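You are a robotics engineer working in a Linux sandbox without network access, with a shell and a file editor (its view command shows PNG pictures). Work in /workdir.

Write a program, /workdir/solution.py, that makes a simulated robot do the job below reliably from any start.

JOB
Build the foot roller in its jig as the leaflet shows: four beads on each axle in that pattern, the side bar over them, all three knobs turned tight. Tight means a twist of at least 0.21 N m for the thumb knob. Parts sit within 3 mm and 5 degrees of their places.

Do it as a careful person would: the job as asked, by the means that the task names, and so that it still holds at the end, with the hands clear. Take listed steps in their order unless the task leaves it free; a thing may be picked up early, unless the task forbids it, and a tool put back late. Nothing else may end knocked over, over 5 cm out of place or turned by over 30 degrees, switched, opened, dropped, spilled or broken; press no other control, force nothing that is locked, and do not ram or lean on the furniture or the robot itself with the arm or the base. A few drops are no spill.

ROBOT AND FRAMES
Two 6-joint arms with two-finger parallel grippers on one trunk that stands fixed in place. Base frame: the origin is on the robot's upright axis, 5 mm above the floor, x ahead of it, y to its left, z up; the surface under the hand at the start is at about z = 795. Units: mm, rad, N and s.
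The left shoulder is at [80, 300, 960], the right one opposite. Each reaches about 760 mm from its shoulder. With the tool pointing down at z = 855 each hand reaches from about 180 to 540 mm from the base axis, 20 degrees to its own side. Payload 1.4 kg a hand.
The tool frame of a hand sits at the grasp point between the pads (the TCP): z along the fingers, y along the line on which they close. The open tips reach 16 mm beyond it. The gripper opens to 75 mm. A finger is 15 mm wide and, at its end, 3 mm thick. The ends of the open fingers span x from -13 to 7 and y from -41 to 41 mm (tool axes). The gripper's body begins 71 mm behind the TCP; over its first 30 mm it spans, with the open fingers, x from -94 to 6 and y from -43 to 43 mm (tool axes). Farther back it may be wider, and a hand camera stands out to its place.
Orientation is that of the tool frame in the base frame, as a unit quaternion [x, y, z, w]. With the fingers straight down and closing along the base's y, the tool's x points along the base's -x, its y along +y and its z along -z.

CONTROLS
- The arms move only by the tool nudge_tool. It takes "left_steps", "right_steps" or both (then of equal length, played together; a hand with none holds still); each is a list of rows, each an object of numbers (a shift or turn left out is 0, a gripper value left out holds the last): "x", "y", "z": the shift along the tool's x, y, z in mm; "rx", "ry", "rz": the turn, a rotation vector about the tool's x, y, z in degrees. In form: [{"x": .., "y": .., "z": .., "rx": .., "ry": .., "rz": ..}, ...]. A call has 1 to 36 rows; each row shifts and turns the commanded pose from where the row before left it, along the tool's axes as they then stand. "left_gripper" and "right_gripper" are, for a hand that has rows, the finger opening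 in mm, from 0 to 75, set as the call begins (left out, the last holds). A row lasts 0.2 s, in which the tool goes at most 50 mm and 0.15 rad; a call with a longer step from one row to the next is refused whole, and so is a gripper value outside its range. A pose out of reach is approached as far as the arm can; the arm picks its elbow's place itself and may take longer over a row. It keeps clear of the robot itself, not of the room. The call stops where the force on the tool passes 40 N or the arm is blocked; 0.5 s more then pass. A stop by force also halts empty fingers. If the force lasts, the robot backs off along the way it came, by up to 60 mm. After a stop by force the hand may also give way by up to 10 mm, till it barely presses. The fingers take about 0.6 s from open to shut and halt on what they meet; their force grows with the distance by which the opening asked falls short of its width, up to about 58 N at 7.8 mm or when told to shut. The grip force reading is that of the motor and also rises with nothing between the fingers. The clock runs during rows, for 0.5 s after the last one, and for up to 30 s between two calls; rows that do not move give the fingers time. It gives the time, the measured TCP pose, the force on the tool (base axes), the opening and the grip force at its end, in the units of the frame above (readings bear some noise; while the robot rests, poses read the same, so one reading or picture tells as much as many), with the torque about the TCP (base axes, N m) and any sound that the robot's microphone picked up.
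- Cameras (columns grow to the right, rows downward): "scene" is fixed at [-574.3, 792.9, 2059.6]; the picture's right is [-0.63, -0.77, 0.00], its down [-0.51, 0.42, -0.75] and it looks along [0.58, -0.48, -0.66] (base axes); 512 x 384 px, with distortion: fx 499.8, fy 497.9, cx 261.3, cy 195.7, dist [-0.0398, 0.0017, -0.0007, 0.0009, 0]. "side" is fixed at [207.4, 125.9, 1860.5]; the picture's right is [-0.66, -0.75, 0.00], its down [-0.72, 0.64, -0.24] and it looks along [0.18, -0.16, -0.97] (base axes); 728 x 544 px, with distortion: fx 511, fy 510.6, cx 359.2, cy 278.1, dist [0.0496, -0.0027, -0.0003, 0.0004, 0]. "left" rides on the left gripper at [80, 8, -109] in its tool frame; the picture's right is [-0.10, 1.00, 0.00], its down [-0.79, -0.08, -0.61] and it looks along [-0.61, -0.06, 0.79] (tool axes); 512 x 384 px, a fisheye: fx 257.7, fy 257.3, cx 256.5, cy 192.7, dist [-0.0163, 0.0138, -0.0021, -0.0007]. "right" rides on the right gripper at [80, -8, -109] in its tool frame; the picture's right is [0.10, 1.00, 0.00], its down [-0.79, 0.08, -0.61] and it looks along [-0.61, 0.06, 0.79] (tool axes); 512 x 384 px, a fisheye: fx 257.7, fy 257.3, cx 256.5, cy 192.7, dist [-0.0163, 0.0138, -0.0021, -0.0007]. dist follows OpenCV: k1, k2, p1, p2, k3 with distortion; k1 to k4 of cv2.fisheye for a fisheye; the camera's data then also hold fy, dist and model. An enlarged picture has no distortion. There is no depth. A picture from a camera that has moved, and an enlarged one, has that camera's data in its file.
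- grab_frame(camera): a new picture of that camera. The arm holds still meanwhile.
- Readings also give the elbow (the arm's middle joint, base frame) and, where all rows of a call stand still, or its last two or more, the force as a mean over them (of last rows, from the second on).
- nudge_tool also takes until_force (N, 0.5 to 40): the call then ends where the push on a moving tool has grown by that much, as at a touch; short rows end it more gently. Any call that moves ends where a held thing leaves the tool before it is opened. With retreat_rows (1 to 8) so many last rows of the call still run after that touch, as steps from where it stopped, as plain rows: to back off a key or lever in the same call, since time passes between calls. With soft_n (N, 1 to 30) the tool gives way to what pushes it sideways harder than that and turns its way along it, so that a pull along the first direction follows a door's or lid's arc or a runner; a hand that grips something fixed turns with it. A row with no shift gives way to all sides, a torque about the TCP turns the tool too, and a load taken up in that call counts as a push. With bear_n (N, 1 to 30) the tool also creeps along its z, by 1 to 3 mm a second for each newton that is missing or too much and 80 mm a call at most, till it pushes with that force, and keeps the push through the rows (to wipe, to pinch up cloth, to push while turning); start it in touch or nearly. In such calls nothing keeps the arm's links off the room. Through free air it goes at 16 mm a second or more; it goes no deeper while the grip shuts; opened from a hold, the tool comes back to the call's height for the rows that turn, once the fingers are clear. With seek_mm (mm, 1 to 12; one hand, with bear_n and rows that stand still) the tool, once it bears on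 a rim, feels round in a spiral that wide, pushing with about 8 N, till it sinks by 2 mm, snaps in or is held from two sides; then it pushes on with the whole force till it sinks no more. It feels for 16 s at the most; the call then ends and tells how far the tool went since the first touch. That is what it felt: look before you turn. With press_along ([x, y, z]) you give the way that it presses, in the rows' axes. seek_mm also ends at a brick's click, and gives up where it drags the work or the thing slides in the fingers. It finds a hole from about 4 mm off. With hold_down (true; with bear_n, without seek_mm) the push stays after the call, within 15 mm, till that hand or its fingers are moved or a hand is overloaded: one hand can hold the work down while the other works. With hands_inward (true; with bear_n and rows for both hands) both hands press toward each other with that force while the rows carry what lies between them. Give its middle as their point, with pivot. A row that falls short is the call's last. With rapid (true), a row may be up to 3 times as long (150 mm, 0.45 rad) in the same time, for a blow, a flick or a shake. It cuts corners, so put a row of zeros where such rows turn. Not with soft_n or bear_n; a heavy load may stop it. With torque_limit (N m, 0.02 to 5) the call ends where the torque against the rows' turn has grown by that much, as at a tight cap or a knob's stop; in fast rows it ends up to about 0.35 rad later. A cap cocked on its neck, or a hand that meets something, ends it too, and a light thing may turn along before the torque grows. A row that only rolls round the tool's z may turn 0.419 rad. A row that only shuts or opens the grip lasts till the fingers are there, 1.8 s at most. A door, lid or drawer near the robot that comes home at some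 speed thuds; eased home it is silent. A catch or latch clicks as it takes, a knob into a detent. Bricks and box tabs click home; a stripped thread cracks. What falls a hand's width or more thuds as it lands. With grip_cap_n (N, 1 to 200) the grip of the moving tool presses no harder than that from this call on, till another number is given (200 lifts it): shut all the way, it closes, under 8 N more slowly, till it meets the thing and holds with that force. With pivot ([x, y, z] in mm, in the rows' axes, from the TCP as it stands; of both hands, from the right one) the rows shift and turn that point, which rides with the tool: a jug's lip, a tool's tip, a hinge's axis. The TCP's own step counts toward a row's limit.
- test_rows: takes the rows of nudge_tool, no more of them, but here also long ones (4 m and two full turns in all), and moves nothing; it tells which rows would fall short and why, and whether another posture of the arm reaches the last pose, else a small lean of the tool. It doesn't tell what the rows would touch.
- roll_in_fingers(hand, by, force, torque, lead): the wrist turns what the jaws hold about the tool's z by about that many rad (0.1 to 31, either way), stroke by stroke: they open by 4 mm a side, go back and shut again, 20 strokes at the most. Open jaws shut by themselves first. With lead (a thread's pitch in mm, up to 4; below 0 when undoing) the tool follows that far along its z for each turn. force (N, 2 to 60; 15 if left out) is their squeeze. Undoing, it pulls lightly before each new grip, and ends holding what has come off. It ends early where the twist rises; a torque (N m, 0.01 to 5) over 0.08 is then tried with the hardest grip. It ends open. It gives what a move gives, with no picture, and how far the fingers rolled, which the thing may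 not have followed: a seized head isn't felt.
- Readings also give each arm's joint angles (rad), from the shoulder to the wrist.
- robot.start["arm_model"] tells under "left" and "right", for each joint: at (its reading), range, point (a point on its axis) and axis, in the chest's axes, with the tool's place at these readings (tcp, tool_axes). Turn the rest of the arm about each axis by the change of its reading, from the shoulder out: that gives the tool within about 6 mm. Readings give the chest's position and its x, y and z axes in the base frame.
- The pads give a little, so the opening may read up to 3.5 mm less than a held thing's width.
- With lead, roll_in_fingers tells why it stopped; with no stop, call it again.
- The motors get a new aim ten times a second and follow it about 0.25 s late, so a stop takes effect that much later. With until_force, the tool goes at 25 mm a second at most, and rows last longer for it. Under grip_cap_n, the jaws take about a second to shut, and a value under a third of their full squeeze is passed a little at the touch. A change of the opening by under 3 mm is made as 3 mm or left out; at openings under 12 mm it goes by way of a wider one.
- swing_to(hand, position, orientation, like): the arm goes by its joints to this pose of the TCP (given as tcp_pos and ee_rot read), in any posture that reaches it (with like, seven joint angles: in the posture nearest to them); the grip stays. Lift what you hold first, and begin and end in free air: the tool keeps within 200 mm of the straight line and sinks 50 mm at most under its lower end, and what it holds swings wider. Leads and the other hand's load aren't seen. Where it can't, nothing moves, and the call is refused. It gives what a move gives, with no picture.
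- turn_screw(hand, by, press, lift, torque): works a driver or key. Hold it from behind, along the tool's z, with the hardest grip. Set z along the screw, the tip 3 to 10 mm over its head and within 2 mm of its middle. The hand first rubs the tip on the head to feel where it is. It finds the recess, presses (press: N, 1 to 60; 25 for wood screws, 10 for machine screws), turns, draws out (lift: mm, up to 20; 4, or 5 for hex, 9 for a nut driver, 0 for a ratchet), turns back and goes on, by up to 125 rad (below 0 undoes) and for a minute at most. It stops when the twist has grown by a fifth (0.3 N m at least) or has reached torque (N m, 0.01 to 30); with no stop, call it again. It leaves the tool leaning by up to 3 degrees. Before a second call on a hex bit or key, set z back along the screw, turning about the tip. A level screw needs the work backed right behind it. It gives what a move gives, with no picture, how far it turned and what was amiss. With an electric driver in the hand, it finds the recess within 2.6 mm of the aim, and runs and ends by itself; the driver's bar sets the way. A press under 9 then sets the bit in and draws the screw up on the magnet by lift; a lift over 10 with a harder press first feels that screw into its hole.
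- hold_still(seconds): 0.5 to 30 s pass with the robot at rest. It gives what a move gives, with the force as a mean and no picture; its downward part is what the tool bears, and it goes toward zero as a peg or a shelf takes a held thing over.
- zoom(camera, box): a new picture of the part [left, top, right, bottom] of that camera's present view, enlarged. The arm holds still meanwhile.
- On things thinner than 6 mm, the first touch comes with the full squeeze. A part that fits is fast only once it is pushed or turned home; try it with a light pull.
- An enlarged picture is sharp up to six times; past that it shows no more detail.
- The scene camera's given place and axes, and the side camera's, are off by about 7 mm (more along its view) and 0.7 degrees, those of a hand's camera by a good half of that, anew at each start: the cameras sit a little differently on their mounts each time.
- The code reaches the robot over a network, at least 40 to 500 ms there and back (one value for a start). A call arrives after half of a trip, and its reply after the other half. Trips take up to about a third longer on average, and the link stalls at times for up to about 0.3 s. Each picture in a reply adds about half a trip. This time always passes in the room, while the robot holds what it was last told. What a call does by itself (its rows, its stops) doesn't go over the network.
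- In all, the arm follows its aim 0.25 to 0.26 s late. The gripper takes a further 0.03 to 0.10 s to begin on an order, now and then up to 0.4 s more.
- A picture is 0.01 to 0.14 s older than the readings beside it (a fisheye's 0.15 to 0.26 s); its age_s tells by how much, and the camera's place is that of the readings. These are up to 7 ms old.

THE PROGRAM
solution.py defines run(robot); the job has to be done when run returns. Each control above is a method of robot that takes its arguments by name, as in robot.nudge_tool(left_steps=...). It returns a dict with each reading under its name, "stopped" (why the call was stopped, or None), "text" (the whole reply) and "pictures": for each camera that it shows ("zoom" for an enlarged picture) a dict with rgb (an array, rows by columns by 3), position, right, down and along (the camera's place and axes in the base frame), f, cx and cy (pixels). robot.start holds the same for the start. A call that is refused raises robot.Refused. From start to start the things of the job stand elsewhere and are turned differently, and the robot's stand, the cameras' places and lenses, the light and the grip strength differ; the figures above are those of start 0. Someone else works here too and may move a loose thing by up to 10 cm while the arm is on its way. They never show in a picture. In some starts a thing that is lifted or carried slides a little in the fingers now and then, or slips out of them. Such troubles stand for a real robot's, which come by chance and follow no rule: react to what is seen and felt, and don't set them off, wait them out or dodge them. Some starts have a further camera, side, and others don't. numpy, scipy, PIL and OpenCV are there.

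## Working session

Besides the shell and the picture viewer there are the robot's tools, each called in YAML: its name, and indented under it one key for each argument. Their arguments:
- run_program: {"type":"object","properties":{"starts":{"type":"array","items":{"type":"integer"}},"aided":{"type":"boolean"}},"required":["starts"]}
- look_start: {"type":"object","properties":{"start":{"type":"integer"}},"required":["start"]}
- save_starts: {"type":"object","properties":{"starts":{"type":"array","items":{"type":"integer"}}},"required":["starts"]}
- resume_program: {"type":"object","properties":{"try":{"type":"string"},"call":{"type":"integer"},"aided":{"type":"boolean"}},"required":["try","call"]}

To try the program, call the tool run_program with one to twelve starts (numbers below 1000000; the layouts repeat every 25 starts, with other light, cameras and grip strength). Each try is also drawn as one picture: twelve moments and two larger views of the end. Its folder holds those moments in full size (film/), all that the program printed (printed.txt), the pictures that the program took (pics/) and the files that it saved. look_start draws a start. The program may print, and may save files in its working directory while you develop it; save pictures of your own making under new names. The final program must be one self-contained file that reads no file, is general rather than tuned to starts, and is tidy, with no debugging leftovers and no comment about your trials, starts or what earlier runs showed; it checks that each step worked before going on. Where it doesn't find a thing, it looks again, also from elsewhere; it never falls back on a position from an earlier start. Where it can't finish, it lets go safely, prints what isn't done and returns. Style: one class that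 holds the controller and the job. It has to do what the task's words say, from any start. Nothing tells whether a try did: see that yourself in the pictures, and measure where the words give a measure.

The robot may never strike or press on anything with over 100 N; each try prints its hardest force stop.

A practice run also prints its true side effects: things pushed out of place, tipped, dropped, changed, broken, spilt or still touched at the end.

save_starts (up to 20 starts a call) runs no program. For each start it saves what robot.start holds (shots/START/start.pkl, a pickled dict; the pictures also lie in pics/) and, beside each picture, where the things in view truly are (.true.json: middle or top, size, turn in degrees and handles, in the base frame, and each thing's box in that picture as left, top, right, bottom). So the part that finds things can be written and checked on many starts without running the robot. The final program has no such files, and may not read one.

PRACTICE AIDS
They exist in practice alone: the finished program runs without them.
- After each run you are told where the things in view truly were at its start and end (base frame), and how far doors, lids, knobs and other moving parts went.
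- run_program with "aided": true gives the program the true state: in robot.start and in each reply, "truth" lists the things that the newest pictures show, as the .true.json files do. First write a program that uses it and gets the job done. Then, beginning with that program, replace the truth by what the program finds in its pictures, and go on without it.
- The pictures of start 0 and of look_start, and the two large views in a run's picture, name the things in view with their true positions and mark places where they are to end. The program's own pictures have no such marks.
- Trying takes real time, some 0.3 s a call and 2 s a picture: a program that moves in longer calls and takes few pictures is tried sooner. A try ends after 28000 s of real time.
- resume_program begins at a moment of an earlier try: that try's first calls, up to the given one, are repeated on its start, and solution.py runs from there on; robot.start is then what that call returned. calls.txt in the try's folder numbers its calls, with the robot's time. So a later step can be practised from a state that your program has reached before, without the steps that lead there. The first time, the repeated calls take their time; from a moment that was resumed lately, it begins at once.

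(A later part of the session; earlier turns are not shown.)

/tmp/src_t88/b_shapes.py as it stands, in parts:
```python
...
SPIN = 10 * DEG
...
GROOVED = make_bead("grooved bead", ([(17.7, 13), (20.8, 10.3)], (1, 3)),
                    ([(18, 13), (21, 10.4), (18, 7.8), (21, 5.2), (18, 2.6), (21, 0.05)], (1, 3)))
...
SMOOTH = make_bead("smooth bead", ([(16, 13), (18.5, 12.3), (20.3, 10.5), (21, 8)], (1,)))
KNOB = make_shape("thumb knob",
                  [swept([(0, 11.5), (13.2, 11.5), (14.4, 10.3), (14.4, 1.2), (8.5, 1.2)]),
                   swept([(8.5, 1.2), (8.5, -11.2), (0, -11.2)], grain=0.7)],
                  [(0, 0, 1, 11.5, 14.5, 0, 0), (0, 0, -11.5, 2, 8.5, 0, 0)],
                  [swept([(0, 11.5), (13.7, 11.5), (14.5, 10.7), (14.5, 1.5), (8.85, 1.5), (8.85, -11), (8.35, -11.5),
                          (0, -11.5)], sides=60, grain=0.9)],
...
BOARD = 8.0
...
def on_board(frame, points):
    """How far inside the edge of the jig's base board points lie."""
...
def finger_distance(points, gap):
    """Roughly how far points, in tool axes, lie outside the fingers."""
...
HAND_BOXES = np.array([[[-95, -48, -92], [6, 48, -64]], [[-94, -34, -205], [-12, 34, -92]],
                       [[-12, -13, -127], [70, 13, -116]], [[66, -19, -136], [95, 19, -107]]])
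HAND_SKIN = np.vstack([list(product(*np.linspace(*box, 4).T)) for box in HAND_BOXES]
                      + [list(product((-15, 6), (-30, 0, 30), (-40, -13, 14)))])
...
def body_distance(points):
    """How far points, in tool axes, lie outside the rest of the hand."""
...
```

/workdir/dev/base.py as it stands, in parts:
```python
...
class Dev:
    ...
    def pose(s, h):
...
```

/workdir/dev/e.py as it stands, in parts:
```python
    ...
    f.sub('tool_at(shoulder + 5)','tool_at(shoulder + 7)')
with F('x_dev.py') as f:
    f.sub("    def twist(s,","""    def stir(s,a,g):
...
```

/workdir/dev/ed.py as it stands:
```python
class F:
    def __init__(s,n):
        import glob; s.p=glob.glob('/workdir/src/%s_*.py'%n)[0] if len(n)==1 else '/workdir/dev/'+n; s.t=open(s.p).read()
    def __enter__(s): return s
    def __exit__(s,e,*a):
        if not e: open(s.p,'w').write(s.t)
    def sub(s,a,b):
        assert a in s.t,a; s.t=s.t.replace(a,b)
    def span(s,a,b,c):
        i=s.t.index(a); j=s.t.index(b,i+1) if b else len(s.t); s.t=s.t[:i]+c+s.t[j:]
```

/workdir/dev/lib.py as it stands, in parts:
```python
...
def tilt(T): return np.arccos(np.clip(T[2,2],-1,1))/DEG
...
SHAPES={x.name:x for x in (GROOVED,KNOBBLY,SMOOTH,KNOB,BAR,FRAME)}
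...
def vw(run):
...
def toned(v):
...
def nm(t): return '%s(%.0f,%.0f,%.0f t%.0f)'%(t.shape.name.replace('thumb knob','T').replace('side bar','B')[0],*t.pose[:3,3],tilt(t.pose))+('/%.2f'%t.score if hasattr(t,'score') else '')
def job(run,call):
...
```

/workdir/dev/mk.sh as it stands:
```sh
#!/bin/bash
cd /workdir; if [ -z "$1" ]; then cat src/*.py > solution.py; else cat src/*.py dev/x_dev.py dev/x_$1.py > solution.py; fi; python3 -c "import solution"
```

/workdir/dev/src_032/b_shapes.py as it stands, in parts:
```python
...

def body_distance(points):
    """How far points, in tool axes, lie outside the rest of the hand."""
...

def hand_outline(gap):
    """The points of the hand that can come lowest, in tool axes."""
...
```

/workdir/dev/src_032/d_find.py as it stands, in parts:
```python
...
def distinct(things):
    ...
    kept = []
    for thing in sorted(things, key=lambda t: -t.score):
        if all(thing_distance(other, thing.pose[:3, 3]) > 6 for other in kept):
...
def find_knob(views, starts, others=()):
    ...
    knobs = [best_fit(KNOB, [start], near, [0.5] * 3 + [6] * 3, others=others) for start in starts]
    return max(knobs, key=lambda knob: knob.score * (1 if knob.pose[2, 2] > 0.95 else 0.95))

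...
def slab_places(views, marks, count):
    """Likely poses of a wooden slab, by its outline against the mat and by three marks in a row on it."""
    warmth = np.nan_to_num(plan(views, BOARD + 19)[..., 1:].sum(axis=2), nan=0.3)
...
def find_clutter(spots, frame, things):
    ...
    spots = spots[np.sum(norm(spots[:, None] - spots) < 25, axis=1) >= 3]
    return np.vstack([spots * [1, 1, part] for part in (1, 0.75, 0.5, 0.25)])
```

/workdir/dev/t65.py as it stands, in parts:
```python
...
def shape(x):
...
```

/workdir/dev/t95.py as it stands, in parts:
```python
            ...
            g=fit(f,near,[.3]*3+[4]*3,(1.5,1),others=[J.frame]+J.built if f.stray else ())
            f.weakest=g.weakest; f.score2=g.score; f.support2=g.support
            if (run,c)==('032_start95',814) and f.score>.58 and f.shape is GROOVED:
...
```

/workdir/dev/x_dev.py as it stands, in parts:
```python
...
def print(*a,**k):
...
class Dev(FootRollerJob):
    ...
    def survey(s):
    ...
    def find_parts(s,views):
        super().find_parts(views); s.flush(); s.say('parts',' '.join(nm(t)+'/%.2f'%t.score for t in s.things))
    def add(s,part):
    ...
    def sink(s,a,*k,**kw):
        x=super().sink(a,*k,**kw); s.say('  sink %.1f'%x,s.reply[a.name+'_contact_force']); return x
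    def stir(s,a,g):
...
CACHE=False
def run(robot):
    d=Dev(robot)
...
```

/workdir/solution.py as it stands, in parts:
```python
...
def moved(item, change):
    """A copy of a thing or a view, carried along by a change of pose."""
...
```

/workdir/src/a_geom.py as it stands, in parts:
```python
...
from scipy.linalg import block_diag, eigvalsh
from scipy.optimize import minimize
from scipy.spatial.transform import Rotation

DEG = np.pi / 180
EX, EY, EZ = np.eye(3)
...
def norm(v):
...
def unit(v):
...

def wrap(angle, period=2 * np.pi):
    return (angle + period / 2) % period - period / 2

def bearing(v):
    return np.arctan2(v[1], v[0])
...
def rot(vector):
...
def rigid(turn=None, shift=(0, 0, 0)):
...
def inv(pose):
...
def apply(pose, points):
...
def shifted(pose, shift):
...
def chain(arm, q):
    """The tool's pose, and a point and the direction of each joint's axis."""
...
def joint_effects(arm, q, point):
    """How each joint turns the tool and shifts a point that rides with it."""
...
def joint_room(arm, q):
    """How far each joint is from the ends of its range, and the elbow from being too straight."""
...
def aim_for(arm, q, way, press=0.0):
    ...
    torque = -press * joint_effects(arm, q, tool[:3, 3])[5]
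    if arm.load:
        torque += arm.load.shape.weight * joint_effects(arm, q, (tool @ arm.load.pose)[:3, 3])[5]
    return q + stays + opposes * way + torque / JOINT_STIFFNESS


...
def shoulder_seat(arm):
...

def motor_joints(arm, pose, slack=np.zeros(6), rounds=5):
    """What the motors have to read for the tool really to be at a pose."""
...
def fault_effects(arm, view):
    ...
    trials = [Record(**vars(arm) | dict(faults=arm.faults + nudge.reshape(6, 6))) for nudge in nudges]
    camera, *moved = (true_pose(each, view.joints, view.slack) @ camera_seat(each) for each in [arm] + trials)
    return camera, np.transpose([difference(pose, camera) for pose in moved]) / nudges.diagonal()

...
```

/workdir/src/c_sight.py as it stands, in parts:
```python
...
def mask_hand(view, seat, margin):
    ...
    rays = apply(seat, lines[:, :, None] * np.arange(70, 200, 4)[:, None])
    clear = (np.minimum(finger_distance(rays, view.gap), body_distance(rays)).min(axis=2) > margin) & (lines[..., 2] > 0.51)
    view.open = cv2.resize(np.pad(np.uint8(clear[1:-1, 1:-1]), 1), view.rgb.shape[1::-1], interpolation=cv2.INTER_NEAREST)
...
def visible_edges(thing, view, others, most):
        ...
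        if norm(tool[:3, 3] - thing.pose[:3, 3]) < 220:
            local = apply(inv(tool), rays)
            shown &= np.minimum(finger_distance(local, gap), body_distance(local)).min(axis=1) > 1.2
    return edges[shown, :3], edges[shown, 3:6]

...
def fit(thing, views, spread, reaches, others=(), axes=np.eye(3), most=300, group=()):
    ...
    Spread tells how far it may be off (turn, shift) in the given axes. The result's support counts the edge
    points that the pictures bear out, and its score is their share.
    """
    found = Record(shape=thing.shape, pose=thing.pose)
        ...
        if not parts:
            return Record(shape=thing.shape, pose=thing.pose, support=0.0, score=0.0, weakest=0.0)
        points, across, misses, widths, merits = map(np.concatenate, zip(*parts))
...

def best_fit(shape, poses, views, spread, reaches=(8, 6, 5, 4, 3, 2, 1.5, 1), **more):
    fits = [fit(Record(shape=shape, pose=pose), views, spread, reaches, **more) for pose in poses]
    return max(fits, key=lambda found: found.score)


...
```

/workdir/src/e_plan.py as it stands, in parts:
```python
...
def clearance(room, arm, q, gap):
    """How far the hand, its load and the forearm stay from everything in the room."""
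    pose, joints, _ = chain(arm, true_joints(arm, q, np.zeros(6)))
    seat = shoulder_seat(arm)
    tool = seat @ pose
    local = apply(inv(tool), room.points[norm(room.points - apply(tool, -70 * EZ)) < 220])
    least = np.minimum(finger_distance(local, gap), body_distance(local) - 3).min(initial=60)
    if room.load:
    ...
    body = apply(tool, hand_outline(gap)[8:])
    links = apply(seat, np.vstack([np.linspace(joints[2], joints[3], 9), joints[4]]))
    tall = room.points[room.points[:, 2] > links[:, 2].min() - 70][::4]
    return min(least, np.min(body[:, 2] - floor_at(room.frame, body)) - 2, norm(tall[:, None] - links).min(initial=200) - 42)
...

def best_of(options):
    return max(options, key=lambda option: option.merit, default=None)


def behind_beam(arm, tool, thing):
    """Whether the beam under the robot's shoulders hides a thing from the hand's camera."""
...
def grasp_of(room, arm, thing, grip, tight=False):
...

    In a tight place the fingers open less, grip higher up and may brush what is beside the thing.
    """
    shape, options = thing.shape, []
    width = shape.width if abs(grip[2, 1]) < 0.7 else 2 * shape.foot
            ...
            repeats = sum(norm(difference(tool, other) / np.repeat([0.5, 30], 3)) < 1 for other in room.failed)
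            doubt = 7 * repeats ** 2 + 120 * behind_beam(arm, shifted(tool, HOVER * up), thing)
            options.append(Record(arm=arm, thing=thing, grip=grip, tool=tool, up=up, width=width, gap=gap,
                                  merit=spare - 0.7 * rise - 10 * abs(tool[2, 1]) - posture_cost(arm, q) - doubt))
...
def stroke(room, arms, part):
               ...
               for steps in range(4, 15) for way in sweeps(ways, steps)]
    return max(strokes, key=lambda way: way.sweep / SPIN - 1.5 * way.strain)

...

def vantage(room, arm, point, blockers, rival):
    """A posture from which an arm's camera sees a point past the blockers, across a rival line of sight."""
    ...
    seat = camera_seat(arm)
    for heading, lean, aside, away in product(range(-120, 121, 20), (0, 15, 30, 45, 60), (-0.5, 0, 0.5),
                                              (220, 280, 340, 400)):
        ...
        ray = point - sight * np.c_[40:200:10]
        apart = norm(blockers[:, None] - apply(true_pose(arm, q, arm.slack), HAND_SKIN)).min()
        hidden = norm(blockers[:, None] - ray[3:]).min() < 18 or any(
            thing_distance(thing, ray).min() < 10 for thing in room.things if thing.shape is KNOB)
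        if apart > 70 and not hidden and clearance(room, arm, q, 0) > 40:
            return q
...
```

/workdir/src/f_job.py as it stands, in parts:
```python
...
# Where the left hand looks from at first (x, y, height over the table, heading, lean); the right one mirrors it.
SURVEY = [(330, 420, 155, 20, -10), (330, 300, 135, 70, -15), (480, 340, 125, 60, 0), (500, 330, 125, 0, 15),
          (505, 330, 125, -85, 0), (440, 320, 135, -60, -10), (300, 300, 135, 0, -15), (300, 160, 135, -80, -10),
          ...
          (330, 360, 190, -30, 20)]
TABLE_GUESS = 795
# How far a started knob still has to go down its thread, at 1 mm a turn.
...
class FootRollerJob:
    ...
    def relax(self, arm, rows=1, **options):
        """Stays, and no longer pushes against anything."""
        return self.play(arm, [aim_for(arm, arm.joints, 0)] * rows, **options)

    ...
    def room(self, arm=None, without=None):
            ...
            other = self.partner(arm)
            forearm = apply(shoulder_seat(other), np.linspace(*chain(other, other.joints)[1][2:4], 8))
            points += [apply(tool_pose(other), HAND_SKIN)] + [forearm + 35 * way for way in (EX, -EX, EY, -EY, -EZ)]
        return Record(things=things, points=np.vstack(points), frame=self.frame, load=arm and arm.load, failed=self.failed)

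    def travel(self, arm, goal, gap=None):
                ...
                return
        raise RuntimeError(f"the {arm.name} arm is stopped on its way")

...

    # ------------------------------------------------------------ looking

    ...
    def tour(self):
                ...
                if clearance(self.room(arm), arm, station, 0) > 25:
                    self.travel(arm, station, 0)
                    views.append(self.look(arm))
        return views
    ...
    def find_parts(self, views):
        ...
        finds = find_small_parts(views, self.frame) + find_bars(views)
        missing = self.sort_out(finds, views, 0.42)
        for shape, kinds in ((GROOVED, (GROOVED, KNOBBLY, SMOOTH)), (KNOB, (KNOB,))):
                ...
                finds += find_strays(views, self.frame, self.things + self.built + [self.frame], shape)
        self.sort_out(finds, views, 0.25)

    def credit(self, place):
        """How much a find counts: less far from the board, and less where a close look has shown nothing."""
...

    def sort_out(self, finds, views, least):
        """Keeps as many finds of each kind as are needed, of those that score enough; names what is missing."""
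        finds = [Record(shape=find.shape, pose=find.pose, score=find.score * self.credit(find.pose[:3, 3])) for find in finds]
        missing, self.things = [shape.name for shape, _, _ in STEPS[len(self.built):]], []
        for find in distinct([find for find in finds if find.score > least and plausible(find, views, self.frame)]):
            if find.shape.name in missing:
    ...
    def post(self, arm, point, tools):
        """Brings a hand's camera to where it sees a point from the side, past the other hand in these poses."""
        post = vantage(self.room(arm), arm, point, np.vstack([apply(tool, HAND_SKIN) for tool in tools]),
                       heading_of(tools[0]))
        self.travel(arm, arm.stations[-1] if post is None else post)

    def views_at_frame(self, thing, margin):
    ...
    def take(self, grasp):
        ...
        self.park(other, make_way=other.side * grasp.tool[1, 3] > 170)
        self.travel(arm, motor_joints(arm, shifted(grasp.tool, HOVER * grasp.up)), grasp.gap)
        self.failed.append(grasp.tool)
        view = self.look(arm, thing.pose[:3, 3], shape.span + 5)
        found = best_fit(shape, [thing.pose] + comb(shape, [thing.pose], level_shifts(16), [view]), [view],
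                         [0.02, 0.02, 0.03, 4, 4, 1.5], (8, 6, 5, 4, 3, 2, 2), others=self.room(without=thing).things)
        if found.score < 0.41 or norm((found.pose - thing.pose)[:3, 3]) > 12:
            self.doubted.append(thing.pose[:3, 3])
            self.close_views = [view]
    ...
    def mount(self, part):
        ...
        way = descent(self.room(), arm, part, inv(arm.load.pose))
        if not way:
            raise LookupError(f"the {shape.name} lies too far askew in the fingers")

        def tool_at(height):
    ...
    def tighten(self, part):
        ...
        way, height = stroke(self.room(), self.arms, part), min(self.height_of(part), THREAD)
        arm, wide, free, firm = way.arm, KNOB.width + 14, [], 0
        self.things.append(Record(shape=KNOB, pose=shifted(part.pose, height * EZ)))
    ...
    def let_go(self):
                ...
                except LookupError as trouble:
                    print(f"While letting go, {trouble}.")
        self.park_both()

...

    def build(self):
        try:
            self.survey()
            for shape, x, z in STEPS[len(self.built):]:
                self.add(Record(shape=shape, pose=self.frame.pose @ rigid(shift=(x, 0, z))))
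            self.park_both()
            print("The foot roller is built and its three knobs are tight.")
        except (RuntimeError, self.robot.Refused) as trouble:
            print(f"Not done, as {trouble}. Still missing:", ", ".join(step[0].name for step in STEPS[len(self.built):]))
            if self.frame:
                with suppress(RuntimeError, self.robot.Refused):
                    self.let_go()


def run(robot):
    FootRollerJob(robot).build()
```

View /workdir/v/a.png

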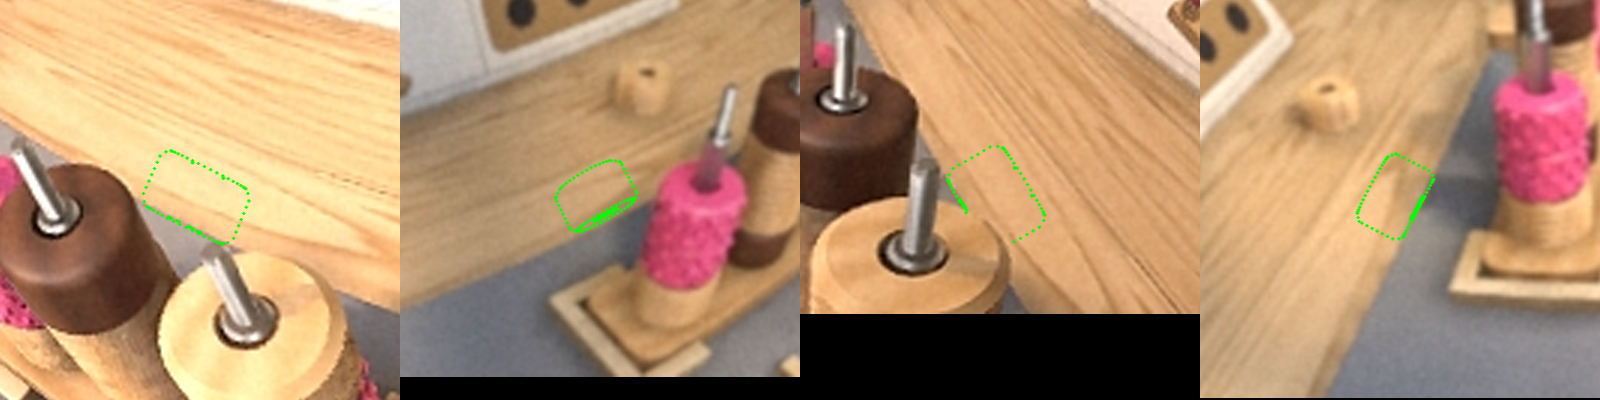

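```bash
cd /workdir/dev && python3 - <<'E'
from ed import F
with F('c') as f:
    f.sub("""    found.weakest = eigvalsh(across.T * agreement @ across, across.T @ across + 10 * np.eye(3))[0]
""","""    found.weakest = eigvalsh(across.T * agreement @ across, across.T @ across + 10 * np.eye(3))[0]
    found.MM = (across.T * agreement @ across, across.T @ across)
""")
E
sed -i 's/f.weakest=g.weakest;/f.weakest=g.weakest; f.MM=getattr(g,"MM",(np.zeros((3,3)),np.eye(3)));/' t95.py; OMP_NUM_THREADS=1 python3 t95.py >/dev/null; sed -i '/found.MM = /d' ../src/c_sight.py
cat > t96.py <<'E'
from lib import *
rows=pickle.load(open('labelled2.pkl','rb'))
for f in rows: f.shape=SHAPES[f.shape]
rows=[f for f in rows if not (f.run=='032_start94' and nm(f).startswith('k(510,9'))]
def W(f,a,b): return eigvalsh(f.MM[0]+b*a*f.score2*np.eye(3),f.MM[1]+a*np.eye(3))[0]
for a,b in ((10,0),(3,0),(1,0),(10,1),(3,1)):
  for mix in (0,.5,.7,1):
    fn=lambda f:(mix*W(f,a,b)+(1-mix)*f.score2)*f.credit
    s=''
    for sh in (GROOVED,SMOOTH,KNOB):
        T=np.sort([fn(f) for f in rows if f.shape is sh and f.true]); N=np.sort([fn(f) for f in rows if f.shape is sh and not f.true])[::-1]
        s+=' | %s %s'%(T[[0,1,2,5]],N[[0,2,10,40]])
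    print(a,b,mix,s)
E
OMP_NUM_THREADS=1 python3 t96.py
```

```text
10 0 0  | [0.33 0.33 0.37 0.4 ] [0.5  0.47 0.44 0.39] | [0.56 0.57 0.61 0.63] [0.5  0.41 0.38 0.31] | [0.45 0.48 0.49 0.51] [0.54 0.35 0.31 0.28]
10 0 0.5  | [0.25 0.29 0.3  0.35] [0.29 0.27 0.25 0.23] | [0.5  0.52 0.54 0.61] [0.26 0.25 0.23 0.2 ] | [0.42 0.44 0.46 0.47] [0.27 0.26 0.24 0.22]
10 0 0.7  | [0.21 0.24 0.27 0.32] [0.25 0.23 0.21 0.18] | [0.47 0.48 0.52 0.59] [0.23 0.22 0.19 0.16] | [0.4  0.41 0.44 0.45] [0.26 0.23 0.21 0.19]
10 0 1  | [0.16 0.18 0.21 0.29] [0.21 0.19 0.17 0.13] | [0.42 0.42 0.51 0.57] [0.21 0.19 0.16 0.11] | [0.37 0.38 0.41 0.43] [0.24 0.21 0.18 0.16]
3 0 0  | [0.33 0.33 0.37 0.4 ] [0.5  0.47 0.44 0.39] | [0.56 0.57 0.61 0.63] [0.5  0.41 0.38 0.31] | [0.45 0.48 0.49 0.51] [0.54 0.35 0.31 0.28]
3 0 0.5  | [0.26 0.31 0.31 0.35] [0.29 0.28 0.26 0.23] | [0.51 0.54 0.55 0.62] [0.27 0.25 0.24 0.2 ] | [0.43 0.46 0.47 0.48] [0.29 0.28 0.26 0.23]
3 0 0.7  | [0.23 0.27 0.27 0.33] [0.27 0.24 0.22 0.19] | [0.49 0.51 0.54 0.61] [0.23 0.23 0.19 0.17] | [0.42 0.44 0.46 0.47] [0.27 0.25 0.24 0.21]
3 0 1  | [0.18 0.22 0.22 0.3 ] [0.22 0.21 0.18 0.14] | [0.46 0.47 0.53 0.6 ] [0.22 0.2  0.18 0.12] | [0.41 0.41 0.44 0.45] [0.25 0.24 0.21 0.19]
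1 0 0  | [0.33 0.33 0.37 0.4 ] [0.5  0.47 0.44 0.39] | [0.56 0.57 0.61 0.63] [0.5  0.41 0.38 0.31] | [0.45 0.48 0.49 0.51] [0.54 0.35 0.31 0.28]
1 0 0.5  | [0.26 0.31 0.31 0.36] [0.3  0.28 0.26 0.23] | [0.52 0.55 0.55 0.63] [0.29 0.25 0.24 0.2 ] | [0.43 0.46 0.47 0.48] [0.34 0.28 0.26 0.23]
1 0 0.7  | [0.23 0.28 0.28 0.33] [0.27 0.24 0.23 0.19] | [0.5  0.52 0.54 0.62] [0.24 0.23 0.2  0.17] | [0.43 0.44 0.46 0.48] [0.32 0.27 0.25 0.22]
1 0 1  | [0.19 0.23 0.23 0.3 ] [0.23 0.21 0.19 0.14] | [0.47 0.49 0.54 0.6 ] [0.22 0.21 0.18 0.13] | [0.41 0.42 0.45 0.46] [0.28 0.25 0.23 0.2 ]
10 1 0  | [0.33 0.33 0.37 0.4 ] [0.5  0.47 0.44 0.39] | [0.56 0.57 0.61 0.63] [0.5  0.41 0.38 0.31] | [0.45 0.48 0.49 0.51] [0.54 0.35 0.31 0.28]
10 1 0.5  | [0.27 0.32 0.32 0.36] [0.31 0.3  0.28 0.25] | [0.53 0.55 0.56 0.63] [0.35 0.28 0.25 0.22] | [0.44 0.47 0.47 0.48] [0.52 0.31 0.28 0.24]
10 1 0.7  | [0.25 0.29 0.31 0.34] [0.28 0.26 0.24 0.21] | [0.51 0.54 0.55 0.63] [0.3  0.24 0.22 0.18] | [0.43 0.45 0.47 0.48] [0.52 0.3  0.27 0.23]
10 1 1  | [0.21 0.24 0.26 0.31] [0.24 0.22 0.2  0.16] | [0.48 0.51 0.54 0.61] [0.23 0.22 0.2  0.14] | [0.42 0.43 0.46 0.47] [0.51 0.28 0.25 0.21]
3 1 0  | [0.33 0.33 0.37 0.4 ] [0.5  0.47 0.44 0.39] | [0.56 0.57 0.61 0.63] [0.5  0.41 0.38 0.31] | [0.45 0.48 0.49 0.51] [0.54 0.35 0.31 0.28]
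3 1 0.5  | [0.26 0.31 0.32 0.36] [0.3  0.29 0.27 0.24] | [0.52 0.55 0.56 0.63] [0.33 0.26 0.24 0.21] | [0.43 0.46 0.47 0.48] [0.52 0.31 0.27 0.24]
3 1 0.7  | [0.24 0.28 0.29 0.34] [0.27 0.26 0.23 0.2 ] | [0.5  0.53 0.55 0.63] [0.26 0.24 0.2  0.18] | [0.43 0.45 0.47 0.48] [0.51 0.3  0.26 0.22]
3 1 1  | [0.2  0.23 0.25 0.31] [0.23 0.22 0.19 0.15] | [0.48 0.5  0.54 0.61] [0.22 0.21 0.19 0.13] | [0.42 0.42 0.46 0.47] [0.5  0.28 0.25 0.2 ]
```

```bash
cd /workdir/dev && cat > t97.py <<'E'
from lib import *
import re
R=[]
for d in sorted(glob.glob('/workdir/runs/03[1-3]*')):
    run=d.split('/')[-1]; V=vw(run); L=open(d+'/log.txt').read().split('\n')
    for i,l in enumerate(L):
        m=re.search(r'fit@(\d+) take',l)
        if not m: continue
        v=toned(V[int(m[1])]); f=v.fits[0]
        g=fit(f,[v],[0.02, 0.02, 0.03, 4, 4, 1.5],(2,2),others=v.others)
        R.append((f.shape.name,' gap' in L[i+1],g.score,g.weakest,run,m[1],L[i+1][-40:],l.split('take')[1]))
        v.tones=v.rgb=None
for sh in SHAPES:
    T=[r for r in R if r[0]==sh and r[1]]
    if T: print(sh,len(T),np.sort([r[2] for r in T])[:4],np.sort([r[3] for r in T])[:4],np.sort([(r[2]+r[3])/2 for r in T])[:4])
for r in R:
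    if not r[1]: print(r[0],'%.2f %.2f'%r[2:4],*r[4:])
E
OMP_NUM_THREADS=1 python3 t97.py | head -70
```

```text
grooved bead 177 [0.6  0.62 0.62 0.63] [0.1 0.1 0.1 0.1] [0.36 0.36 0.37 0.37]
knobbly bead 116 [0.55 0.57 0.57 0.58] [0.08 0.08 0.09 0.09] [0.33 0.33 0.33 0.34]
smooth bead 58 [0.7  0.73 0.74 0.74] [0.11 0.12 0.12 0.12] [0.42 0.43 0.43 0.43]
thumb knob 93 [0.45 0.45 0.45 0.47] [0.02 0.02 0.02 0.02] [0.24 0.24 0.24 0.24]
side bar 35 [0.75 0.76 0.76 0.79] [0.22 0.26 0.28 0.29] [0.51 0.52 0.53 0.55]
smooth bead 0.74 0.12 031_start52 401 , as the fingers missed the smooth bead.  0.72 [0.0 0.0 0.0 | 1.6 -0.3 0.6]
side bar 0.81 0.41 031_start52 632 again, as the side bar left the fingers.  0.79 [-0.3 -0.1 -0.0 | 0.7 -2.1 0.4]
thumb knob 0.15 0.01 031_start54 828  the thumb knob isn't where it was seen.  0.13 [0.0 0.0 0.0 | 0.3 3.2 0.5]
knobbly bead 0.12 0.03 031_start56 245 he knobbly bead isn't where it was seen.  0.12 [-0.0 -0.1 -0.0 | 6.4 -0.3 1.7]
thumb knob 0.35 0.01 031_start58 702  the thumb knob isn't where it was seen.  0.33 [0.0 0.0 -0.1 | 0.1 0.3 0.1]
thumb knob 0.33 0.01 031_start58 812  the thumb knob isn't where it was seen.  0.31 [-0.0 0.1 0.1 | 0.5 0.6 0.1]
thumb knob 0.35 0.01 031_start58 911  the thumb knob isn't where it was seen.  0.32 [-0.0 0.1 0.0 | 0.7 0.3 0.2]
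thumb knob 0.05 0.00 031_start58 1034  the thumb knob isn't where it was seen.  0.04 [-0.0 0.0 -0.0 | 0.7 -1.3 -0.1]
thumb knob 0.35 0.01 031_start58 1275  the thumb knob isn't where it was seen.  0.33 [-0.0 -0.1 0.1 | 0.1 -0.0 0.2]
thumb knob 0.18 0.00 031_start58 1387  the thumb knob isn't where it was seen.  0.24 [-0.0 -0.0 -0.1 | 9.2 3.7 -0.3]
thumb knob 0.22 0.00 031_start58 1497  the thumb knob isn't where it was seen.  0.21 [0.0 -0.0 0.0 | -17.6 -9.2 -0.1]
thumb knob 0.35 0.01 031_start58 1821  the thumb knob isn't where it was seen.  0.33 [0.0 0.1 -0.3 | 0.3 0.6 -0.0]
grooved bead 0.69 0.10 031_start66 426 n, as the grooved bead left the fingers.  0.66 [-0.2 -0.6 0.2 | -1.1 -0.4 0.1]
thumb knob 0.48 0.02 031_start69 857 n, as the fingers missed the thumb knob.  0.45 [-0.4 0.2 0.2 | 0.5 0.9 -0.0]
thumb knob 0.71 0.03 031_start69 967 n, as the fingers missed the thumb knob.  0.69 [0.2 -0.3 -0.3 | -0.3 0.9 0.5]
thumb knob 0.72 0.03 031_start69 1080 n, as the fingers missed the thumb knob.  0.68 [0.0 -0.1 0.0 | -1.0 -0.7 0.8]
thumb knob 0.69 0.03 031_start69 1188 n, as the fingers missed the thumb knob.  0.67 [0.0 -0.1 -0.1 | -0.6 0.8 1.1]
thumb knob 0.71 0.03 031_start69 1303 n, as the fingers missed the thumb knob.  0.66 [-0.0 0.3 -0.3 | -0.7 -0.4 0.6]
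grooved bead 0.05 0.01 032_start77 106 he grooved bead isn't where it was seen.  0.04 [0.0 0.0 0.0 | 0.5 4.7 0.5]
grooved bead 0.78 0.14 032_start77 277 n, as the grooved bead left the fingers.  0.77 [-0.1 0.0 -0.0 | 0.8 -0.9 -0.3]
grooved bead 0.05 0.01 032_start78 175 he grooved bead isn't where it was seen.  0.03 [0.0 -0.1 0.0 | 3.6 3.4 1.0]
grooved bead 0.78 0.14 032_start78 285  as the fingers missed the grooved bead.  0.78 [-0.0 -0.1 -0.0 | 0.2 0.2 -0.5]
knobbly bead 0.67 0.13 032_start78 470  as the fingers missed the knobbly bead.  0.67 [-0.4 0.4 -0.0 | 0.7 -0.2 -0.1]
grooved bead 0.14 0.02 032_start87 453 he grooved bead isn't where it was seen.  0.13 [-0.1 -0.2 0.2 | 2.0 4.2 -0.1]
smooth bead 0.11 0.01 032_start91 393 the smooth bead isn't where it was seen.  0.10 [0.0 0.0 -0.0 | -0.3 -0.1 0.5]
grooved bead 0.34 0.02 032_start91 586 he grooved bead isn't where it was seen.  0.29 [-0.0 0.0 0.0 | 13.5 -15.4 1.1]
knobbly bead 0.71 0.12 032_start94 214 n, as the knobbly bead left the fingers.  0.70 [-0.3 0.5 -0.0 | 1.8 1.2 -0.5]
knobbly bead 0.08 0.01 032_start94 435 he knobbly bead isn't where it was seen.  0.07 [0.0 0.1 -0.0 | -3.3 -2.0 -0.8]
grooved bead 0.25 0.03 032_start95 175 he grooved bead isn't where it was seen.  0.23 [-0.1 1.5 0.1 | 3.9 -0.2 -0.1]
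grooved bead 0.16 0.01 032_start95 704 he grooved bead isn't where it was seen.  0.27 [0.0 -0.0 -0.0 | 13.5 -17.3 -0.1]
grooved bead 0.28 0.02 032_start95 817 he grooved bead isn't where it was seen.  0.24 [-0.4 -1.1 1.5 | -4.0 -2.2 -0.6]
thumb knob 0.04 0.00 032_start98 704  the thumb knob isn't where it was seen.  0.01 [0.0 -0.0 -0.0 | 0.8 -0.4 0.1]
thumb knob 0.25 0.01 032_start98 1346  the thumb knob isn't where it was seen.  0.23 [0.1 -0.2 1.0 | 0.7 3.3 0.6]
knobbly bead 0.72 0.13 033_start75 466  as the fingers missed the knobbly bead.  0.71 [-0.6 0.7 0.0 | 1.4 0.2 -1.0]
knobbly bead 0.69 0.14 033_start81 514 n, as the knobbly bead left the fingers.  0.70 [0.4 0.3 -0.0 | 1.1 -0.8 -0.1]
thumb knob 0.04 0.00 033_start84 913  the thumb knob isn't where it was seen.  0.02 [-0.0 -0.0 -0.0 | 0.1 0.8 0.2]
```

```bash
cd /workdir/dev && python3 - <<'E'
from ed import F
with F('c') as f:
    f.sub("""    found.weakest = eigvalsh(across.T * agreement @ across, across.T @ across + 10 * np.eye(3))[0]
""","""    least = eigvalsh(across.T * agreement @ across, across.T @ across + 10 * np.eye(3))[0]
    found.merit = (found.score + least) / 2
""")
    f.sub("weakest=0.0","merit=0.0")
    f.sub("""    points that the pictures bear out, and its score is their share.
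""","""    points that the pictures bear out, and its score is their share. Its merit also weighs that share in the
    direction where it is least, so that wood grain and long straight edges don't pass for a part.
""")
    f.sub("""    fits = [fit(Record(shape=shape, pose=pose), views, spread, reaches, **more) for pose in poses]
    return max(fits, key=lambda found: found.score)
""","""    return best_of([fit(Record(shape=shape, pose=pose), views, spread, reaches, **more) for pose in poses])
""")
    f.sub("def best_fit(","""def best_of(options):
    return max(options, key=lambda option: option.merit, default=None)


def best_fit(""")
    f.sub("np.minimum(finger_distance(rays, view.gap), body_distance(rays))","hand_distance(rays, view.gap)")
    f.sub("""            local = apply(inv(tool), rays)
            shown &= np.minimum(finger_distance(local, gap), body_distance(local)).min(axis=1) > 1.2
""","""            shown &= hand_distance(apply(inv(tool), rays), gap).min(axis=1) > 1.2
""")
with F('b') as f:
    f.span("def body_distance(","def hand_outline",'''def hand_distance(points, gap, body_margin=0):
    """How far points, in tool axes, lie outside the whole hand."""
    body = np.min([np.maximum(low - points, points - high).max(axis=-1) for low, high in HAND_BOXES], axis=0)
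    return np.minimum(finger_distance(points, gap), body - body_margin)


''')
with F('d') as f:
    f.sub("key=lambda knob: knob.score *","key=lambda knob: knob.merit *")
    f.sub("key=lambda t: -t.score","key=lambda each: -each.merit")
    f.sub("against the mat","against the board")
    f.sub("for part in (1, 0.75, 0.5, 0.25)","for part in (1.1, 0.8, 0.5, 0.25)")
with F('a') as f:
    f.sub("""    camera, *moved = (""","""    camera, *nudged = (""")
    f.sub("for pose in moved]","for pose in nudged]")
    f.sub("def motor_joints(",'''def limbs(arm, q):
    """Points along the upper arm, the forearm and the wrist's link: eight for each."""
    joints = chain(arm, q)[1]
    return apply(shoulder_seat(arm), np.linspace(joints[1:4], joints[2:5], 8, axis=1).reshape(-1, 3))


def motor_joints(''')
with F('e') as f:
    f.sub("""def best_of(options):
    return max(options, key=lambda option: option.merit, default=None)


""","")
    f.span("    pose, joints, _ = chain(arm, true_joints","    local = apply(inv(tool), room.points","""    q = true_joints(arm, q, np.zeros(6))
    tool, links = shoulder_seat(arm) @ chain(arm, q)[0], limbs(arm, q)[[*range(8, 16), -1]]
""")
    f.sub("np.minimum(finger_distance(local, gap), body_distance(local) - 3).min","hand_distance(local, gap, 3).min")
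    f.sub("""    links = apply(seat, np.vstack([np.linspace(joints[2], joints[3], 9), joints[4]]))
""","")
    f.sub("""    In a tight place the fingers open less, grip higher up and may brush what is beside the thing.
""","""    In a tight place the fingers open less, grip higher up and may brush what is beside the thing.
    Clutter gets a wide berth, as only some of its points are known.
""")
    f.sub("""            doubt = 7 * repeats ** 2 + 120 * behind_beam(arm, shifted(tool, HOVER * up), thing)
""","""            crowding = 40 - hand_distance(apply(inv(tool), room.clutter), gap).min(initial=40)
            doubt = 7 * repeats ** 2 + crowding ** 2 / 80 + 120 * behind_beam(arm, shifted(tool, HOVER * up), thing)
""")
    f.span("def vantage(","    for heading, lean, aside",'''def vantage(room, arm, point, other, tools):
    """A posture from which an arm's camera sees a point from the side, past the other arm with its hand in these poses."""
    blockers = np.vstack([apply(tool, HAND_SKIN) for tool in tools])
    neighbour = np.vstack([limbs(other, motor_joints(other, tool)) for tool in tools])
    seat, rival, options = camera_seat(arm), heading_of(tools[0]), []
''')
    f.sub("""        apart = norm(blockers[:, None] - apply(true_pose(arm, q, arm.slack), HAND_SKIN)).min()
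""","""        apart = (norm(blockers[:, None] - apply(true_pose(arm, q, arm.slack), HAND_SKIN)).min() > 70
                 and norm(neighbour[:, None] - limbs(arm, q)).min() > 180)
""")
    f.sub("if apart > 70 and not","if apart and not")
with F('f') as f:
    f.span("SURVEY = [","TABLE_GUESS = ","""SURVEY = [(330, 420, 155, 20, -10), (330, 300, 135, 70, -15), (480, 340, 130, 60, 0), (500, 330, 147, 0, 15),
          (505, 330, 130, -85, 0), (440, 320, 142, -60, -10), (300, 300, 135, 0, -15), (300, 160, 135, -80, -10),
          (290, 150, 145, -10, -10), (300, 60, 155, 0, 0), (360, 90, 215, -35, 40), (490, 70, 245, 15, 45),
          (480, 120, 245, -75, 45), (480, 130, 300, -15, 42), (565, 230, 215, -5, 28), (390, 200, 205, -15, 20),
          (330, 360, 190, -30, 20)]
""")
    f.sub("forearm = apply(shoulder_seat(other), np.linspace(*chain(other, other.joints)[1][2:4], 8))","forearm = limbs(other, other.joints)[8:16]")
    f.sub("""        return Record(things=things, points=np.vstack(points), frame=self.frame, load=arm and arm.load, failed=self.failed)
""","""        return Record(things=things, points=np.vstack(points), frame=self.frame, clutter=self.clutter,
                      load=arm and arm.load, failed=self.failed)
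""")
    f.sub("""        post = vantage(self.room(arm), arm, point, np.vstack([apply(tool, HAND_SKIN) for tool in tools]),
                       heading_of(tools[0]))
""","""        post = vantage(self.room(arm), arm, point, self.partner(arm), tools)
""")
    f.sub("self.sort_out(finds, views, 0.42)","self.sort_out(finds, views, 0.36)")
    f.sub("self.sort_out(finds, views, 0.25)","self.sort_out(finds, views, 0.17)")
    f.sub("of those that score enough","of those that count enough")
    f.sub("score=find.score * self.credit","merit=find.merit * self.credit")
    f.sub("if find.score > least","if find.merit > least")
    f.sub("""        if found.score < 0.41 or norm((found.pose - thing.pose)[:3, 3]) > 12:
""","""        shift = norm((found.pose - thing.pose)[:3, 3])
        if shift > 12 or found.score < 0.33 + 0.007 * shift:
""")
with F('x_dev.py') as f:
    f.sub("'/%.2f'%t.score for t in s.things","'/%.2f'%t.merit for t in s.things")
E
grep -n "body_distance\|finger_distance" ../src/*.py; cat t52.py; cat t82.py | head -30; grep -l "vantage(" *.py
```

```text
../src/b_shapes.py:114:def finger_distance(points, gap):
../src/b_shapes.py:136:    return np.minimum(finger_distance(points, gap), body - body_margin)
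from lib import *
import time
runs={}
for d in sorted(glob.glob('/workdir/runs/02[3789]_*')):
    if glob.glob(d+'/ck_70.pkl'): runs[int(d.split('start')[1])%25]=os.path.basename(d)
for l in map(int,sys.argv[1:]):
    if l not in runs: print('no',l); continue
    J=job(runs[l],70); J.failed=[]; s=''; t0=time.time()
    for shape,x,z in STEPS:
        part=Record(shape=shape,pose=J.frame.pose@rigid(shift=(x,0,z))); ways=holds(J.room(),J.arms,part); s+=' '
        for it in range(5):
            try: mv=J.next_move(shape,ways)
            except LookupError: s+='FAIL'; break
            g=mv.lift; s+='%s%s%.0f'%(nm(g.thing)[0],'!'*(g.gap-g.width<10),g.merit); J.things=[t for t in J.things if t is not g.thing]
            if not mv.drop:
                if g.merit-mv.merit>4: s+='w%.0f'%(mv.merit-g.merit)
                break
            q=mv.drop.thing; s+='>%s'%('t%.0f>'%tilt(q.pose) if tilt(q.pose)>1 else '')
            if .85<q.pose[2,2]<.99: q.pose=rigid(shift=(*q.pose[:2,3],BOARD+q.shape.foot))
            J.things.append(q)
        J.built.append(part)
    print(l,s,'%.0fs'%(time.time()-t0),flush=True)
from lib import *
import time
for run,c in (('031_start73',489),('029_start48',70),('031_start55',70),('031_start62',70),('031_start50',70),('028_start35',70),('031_start66',70)):
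    J=job(run,c); J.failed=[]; J.things=[t for t in J.things if t.shape in (KNOB,BAR)] if 0 else [t for t in J.things if t.shape is KNOB or t.shape is BAR]
    J.built=[Record(shape=S,pose=J.frame.pose@rigid(shift=(x,0,z))) for S,x,z in STEPS[:13]]; part=J.built.pop(); t0=time.time()
    ways=holds(J.room(),J.arms,part); m=J.next_move(BAR,ways); g=m.lift; a=g.arm; real=inv(g.thing.pose)@g.tool
    s=''
    for dl in (0,4,8):
        w=descent(J.room(without=g.thing),a,part,real@rigid(rot(EY*dl*DEG))); s+=' | lean %.0f: '%(np.arccos(-(real@rigid(rot(EY*dl*DEG)))[2,2])/DEG)+('pitch %.0f m %.0f'%(tilt(w.goal),w.merit) if w else 'none')
    print(run,a.name,'back',g.grip[0,3].round(),round(m.merit),m.drop and nm(m.drop.thing),s,'%.0fs'%(time.time()-t0))
x_b.py
x_c.py
x_e.py
x_f.py
```

```bash
cd /workdir/dev && cat > t98.py <<'E'
from lib import *
import time
runs={}
for d in sorted(glob.glob('/workdir/runs/02[789]_*')+glob.glob('/workdir/runs/03*')):
    if glob.glob(d+'/ck_70.pkl'): runs[int(d.split('start')[1])%25]=os.path.basename(d)
for l in map(int,sys.argv[1:]):
    if l not in runs: print('no',l); continue
    J=job(runs[l],70); J.failed=[]; s=''; t0=time.time()
    for shape,x,z in STEPS:
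        part=Record(shape=shape,pose=J.frame.pose@rigid(shift=(x,0,z))); ways=holds(J.room(),J.arms,part); s+=' '
        for it in range(5):
            try: mv=J.next_move(shape,ways)
            except LookupError: s+='FAIL'; break
            g=mv.lift; cl=hand_distance(apply(inv(g.tool),J.clutter),g.gap).min()
            s+='%s%s%.0f%s'%(nm(g.thing)[0],'!'*(g.gap-g.width<10),g.merit,'c%.0f'%cl if cl<30 else ''); J.things=[t for t in J.things if t is not g.thing]
            if not mv.drop:
                if g.merit-mv.merit>4: s+='w%.0f'%(mv.merit-g.merit)
                a=g.arm; way=descent(J.room(),a,part,g.grip); keep=a.joints; a.joints=motor_joints(a,shifted(way.goal,(way.top+9)*EZ)@way.grip)
                o=J.partner(a)
                q=vantage(J.room(o),o,apply(way.goal,(way.top/2-8)*EZ),a,[shifted(way.goal, height * EZ) @ rigid(rot(-EZ * turn)) @ way.grip for height in (way.top, way.lowest) for turn in np.arange(0, way.sweep + 0.3, 0.4)])
                if q is None: s+='NOPOST'
                else:
                    sight=(part.pose-true_pose(o,q,o.slack)@camera_seat(o))[:3,3]; c=abs(unit(sight*[1,1,0])@heading_of(way.goal@way.grip))
                    if c>.75: s+='v%.0f'%(np.arccos(c)/DEG)
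                a.joints=keep
                break
            q=mv.drop.thing; s+='>%s'%('t%.0f>'%tilt(q.pose) if tilt(q.pose)>1 else '')
            if .85<q.pose[2,2]<.99: q.pose=rigid(shift=(*q.pose[:2,3],BOARD+q.shape.foot))
            J.things.append(q)
        J.built.append(part)
    print(l,s,'%.0fs'%(time.time()-t0),flush=True)
E
export OMP_NUM_THREADS=1; (python3 t98.py $(seq 0 2 24) > o1.txt 2>&1 &) ; timeout 560 python3 t98.py $(seq 1 2 24) > o2.txt 2>&1; cat o1.txt o2.txt | cut -c1-200
```

```text
0  s11 g12 g11 g12 k12 k12 g11 k11 k9c30 s11 g11 g10 B11 T12 T11 T11 123s
2  s12 g12 g11 g12 k11 k12 g11 k12 k11>k11 s10 g10 g12>g11 B11 T12 T12 T11 233s
4  s12 g12 g12 g12 k12 k12 g12 k10 k11 s12 g9 g11 B6 T12 T12 T12 98s
1  s12 g12 g12 g12 k12 k12 g12 k12 k11 s12 g11 g10 B11 T11 T11 T5>T12 170s
3  s11 g11 g12 g12 k11 k10 g10 k8 k5 s10 g7 g10 B11 T12 T7 T4>T12 178s
5  s11 g11 g11 g11 k12 k12 g10 k11 k11w-4 s12 g12>g11 g8 B9w-10 T12 T11 T10>T12 201s
```

```bash
cd /workdir/dev && pkill -f t98.py; python3 - <<'E'
from ed import F
with F('f') as f:
    f.sub("""            views = [Record(**vars(view) | dict(pose=level @ view.pose, hands=[])) for view in taken]
            for arm, view in product(self.arms, views):
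                if view.hand == arm.name:
""","""            views = [moved(view, level) for view in taken]
            for arm, view in product(self.arms, views):
                if view.hand == arm.name:
                    view.hands = []
""")
E
cd ..; dev/mk.sh; python3 - <<'E'
import ast,re,collections
src=open('solution.py').read(); t=ast.parse(src)
names=collections.Counter(re.findall(r'\w+',src))
defs=[]
for n in ast.walk(t):
    if isinstance(n,(ast.FunctionDef,ast.ClassDef)): defs.append(n.name)
for n in t.body:
    if isinstance(n,ast.Assign):
        for x in ast.walk(n.targets[0]):
            if isinstance(x,ast.Name): defs.append(x.id)
    if isinstance(n,(ast.Import,ast.ImportFrom)): defs+=[a.asname or a.name for a in n.names]
print('unused',[d for d in defs if names[d]<2])
for f in ast.walk(t):
    if isinstance(f,ast.FunctionDef):
        st={x.id for x in ast.walk(f) if isinstance(x,ast.Name) and isinstance(x.ctx,ast.Store)}|{a.arg for a in f.args.args}
        ldn={x.id for x in ast.walk(f) if isinstance(x,ast.Name) and isinstance(x.ctx,ast.Load)}
        u=st-ldn-{'_'}
        if u: print(f.name,u)
print([i+1 for i,l in enumerate(src.split('\n')) if len(l)>125])
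E
```

```text
unused ['wrap', 'run', '__init__', 'minimize']
[972, 1442]
```

```bash
cd /workdir && grep -c "heard" runs/03[23]*/log.txt | tr '\n' ' '; grep -h -B2 "heard" runs/03[23]*/log.txt | cut -c1-150 | head -30; sed -n '972p;1442p' solution.py; grep -n "\*\*options\|def relax\|self.relax\|self.sink\|def sink" src/f_job.py | cut -c1-150
```

```text
runs/032_start76/log.txt:0 runs/032_start77/log.txt:0 runs/032_start78/log.txt:0 runs/032_start79/log.txt:0 runs/032_start80/log.txt:0 runs/032_start83/log.txt:0 runs/032_start87/log.txt:0 runs/032_start90/log.txt:0 runs/032_start91/log.txt:0 runs/032_start94/log.txt:0 runs/032_start95/log.txt:0 runs/032_start98/log.txt:0 runs/033_start75/log.txt:0 runs/033_start81/log.txt:0 runs/033_start82/log.txt:0 runs/033_start84/log.txt:0     return 20 * np.sum(np.maximum(0.25 - joint_room(arm, q), 0)) + 0.7 * (abs(q[4]) + abs(q[5])) + 4 * max(abs(q[0]) - 0.8, 0)
        finds = [Record(shape=find.shape, pose=find.pose, merit=find.merit * self.credit(find.pose[:3, 3])) for find in finds]
45:    def play(self, arm, aims, gap=None, **options):
57:            self.note(self.robot.nudge_tool(**{arm.name + "_steps": rows[first:first + 36]}, **options))
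79:    def relax(self, arm, rows=1, **options):
81:        return self.play(arm, [aim_for(arm, arm.joints, 0)] * rows, **options)
119:    def glide(self, arm, goal, pace, pivot=(0, 0, 0), press=0.0, rest=2, **options):
129:        return self.play(arm, aims + aims[-1:] * rest, **options)
149:    def sink(self, arm, depth, pace=3, **options):
155:        self.play(arm, [aim_for(arm, start + part * shoulder, np.sign(turn) * shoulder) for part in turns], **options)
323:            self.relax(arm, 7, gap=0, grip_cap_n=shape.squeeze)
337:        self.relax(arm, 4, gap=gap)
347:        self.sink(arm, 7)
412:            self.sink(arm, 16, 2)
473:            self.relax(arm, 4, gap=0, grip_cap_n=KNOB.squeeze)
487:            self.relax(arm, 3, gap=wide)
```

```bash
cd /workdir/dev && python3 - <<'E'
from ed import F
with F('a') as f:
    f.sub("from scipy.optimize import minimize\n","")
    f.span("def wrap(","def bearing","")
with F('e') as f:
    f.sub("""    return 20 * np.sum(np.maximum(0.25 - joint_room(arm, q), 0)) + 0.7 * (abs(q[4]) + abs(q[5])) + 4 * max(abs(q[0]) - 0.8, 0)
""","""    return (20 * np.sum(np.maximum(0.25 - joint_room(arm, q), 0)) + 0.7 * (abs(q[4]) + abs(q[5]))
            + 4 * max(abs(q[0]) - 0.8, 0))
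""")
    f.sub("way.sweep / SPIN - 1.5 * way.strain)","way.sweep / SPIN - 1.5 * way.strain, default=None)")
with F('f') as f:
    f.sub("def relax(self, arm, rows=1, **options)","def relax(self, arm, rows, gap, **options)")
    f.sub('''"""Stays, and no longer pushes against anything."""
        return self.play(arm, [aim_for(arm, arm.joints, 0)] * rows, **options)''','''"""Sets the fingers' opening, while the arm stays and no longer pushes against anything."""
        self.play(arm, [aim_for(arm, arm.joints, 0)] * rows, gap, **options)''')
    f.sub("rest=2, **options):","rest=2):")
    f.sub("return self.play(arm, aims + aims[-1:] * rest, **options)","self.play(arm, aims + aims[-1:] * rest)")
    f.span("    def sink(","    # ------------------------------------------------------------ looking",'''    def sink(self, arm, depth, pace):
        """Lowers the hand from the shoulder alone, which keeps it true sideways."""
        start, shoulder = arm.joints, np.eye(6)[1]
        turn = -depth / joint_effects(arm, start, chain(arm, start)[0][:3, 3])[5, 1]
        turns = np.linspace(0, turn, int(depth / pace) + 2).tolist() + [turn]
        self.play(arm, [aim_for(arm, start + part * shoulder, shoulder) for part in turns])

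''')
    f.sub("self.sink(arm, 7)","self.sink(arm, 7, 3)")
    f.sub("""        raise RuntimeError(f"the {arm.name} arm is stopped on its way")""","""        raise LookupError(f"the {arm.name} arm is stopped on its way")""")
    f.sub("""                    self.travel(arm, station, 0)
                    views.append""","""                    with suppress(LookupError):
                        self.travel(arm, station, 0)
                    views.append""")
    f.sub("""        self.travel(arm, arm.stations[-1] if post is None else post)
""","""        with suppress(LookupError):
            self.travel(arm, arm.stations[-1] if post is None else post)
""")
    f.sub("""        self.travel(arm, motor_joints(arm, shifted(grasp.tool, HOVER * grasp.up)), grasp.gap)
        self.failed.append(grasp.tool)
""","""        self.failed.append(grasp.tool)
        self.travel(arm, motor_joints(arm, shifted(grasp.tool, HOVER * grasp.up)), grasp.gap)
""")
    f.sub("""        finds = [Record(shape=find.shape, pose=find.pose, merit=find.merit * self.credit(find.pose[:3, 3])) for find in finds]
""","""        finds = [Record(shape=find.shape, pose=find.pose, merit=find.merit * self.credit(find)) for find in finds]
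""")
    f.span("    def credit(","    def sort_out",'''    def credit(self, find):
        """How much a find counts: less far from the board, and less where a close look has shown nothing."""
        place = find.pose[:3, 3]
        return (np.interp(on_board(self.frame, place), [-250, -40], [0.75, 1])
                * 0.85 ** sum(norm(place - other) < 10 for other in self.doubted))

''')
    f.sub("""        arm, wide, free, firm = way.arm""","""        if not way:
            raise RuntimeError("no hand has room to turn the thumb knob")
        arm, wide, free, firm = way.arm""")
    f.sub("""                    print(f"While letting go, {trouble}.")
""","""                    if arm.load:
                        raise
                    print(f"While it was put back, {trouble}.")
""")
    f.span("    def build(self):","def run(robot)",'''    def build(self):
        troubles = LookupError, RuntimeError, ValueError, self.robot.Refused
        try:
            self.survey()
            for shape, x, z in STEPS[len(self.built):]:
                self.add(Record(shape=shape, pose=self.frame.pose @ rigid(shift=(x, 0, z))))
            self.park_both()
            print("The foot roller is built and its three knobs are tight.")
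        except troubles as trouble:
            missing = ", ".join(shape.name for shape, _, _ in STEPS[len(self.built):])
            print(f"Stopping, as {trouble}. Not yet built in: {missing or 'nothing'}.")
            if self.frame:
                with suppress(*troubles):
                    self.let_go()


''')
with F('x_dev.py') as f:
    f.sub("x=super().sink(a,*k,**kw); s.say","h=tool_pose(a)[2,3]; super().sink(a,*k,**kw); x=h-tool_pose(a)[2,3]; s.say")
E
cd ..; dev/mk.sh j; cat dev/x_j.py
```

```text
def main(d):
    d.build(); d.say('END t=%.0f'%(time.time()-d.t0))
```

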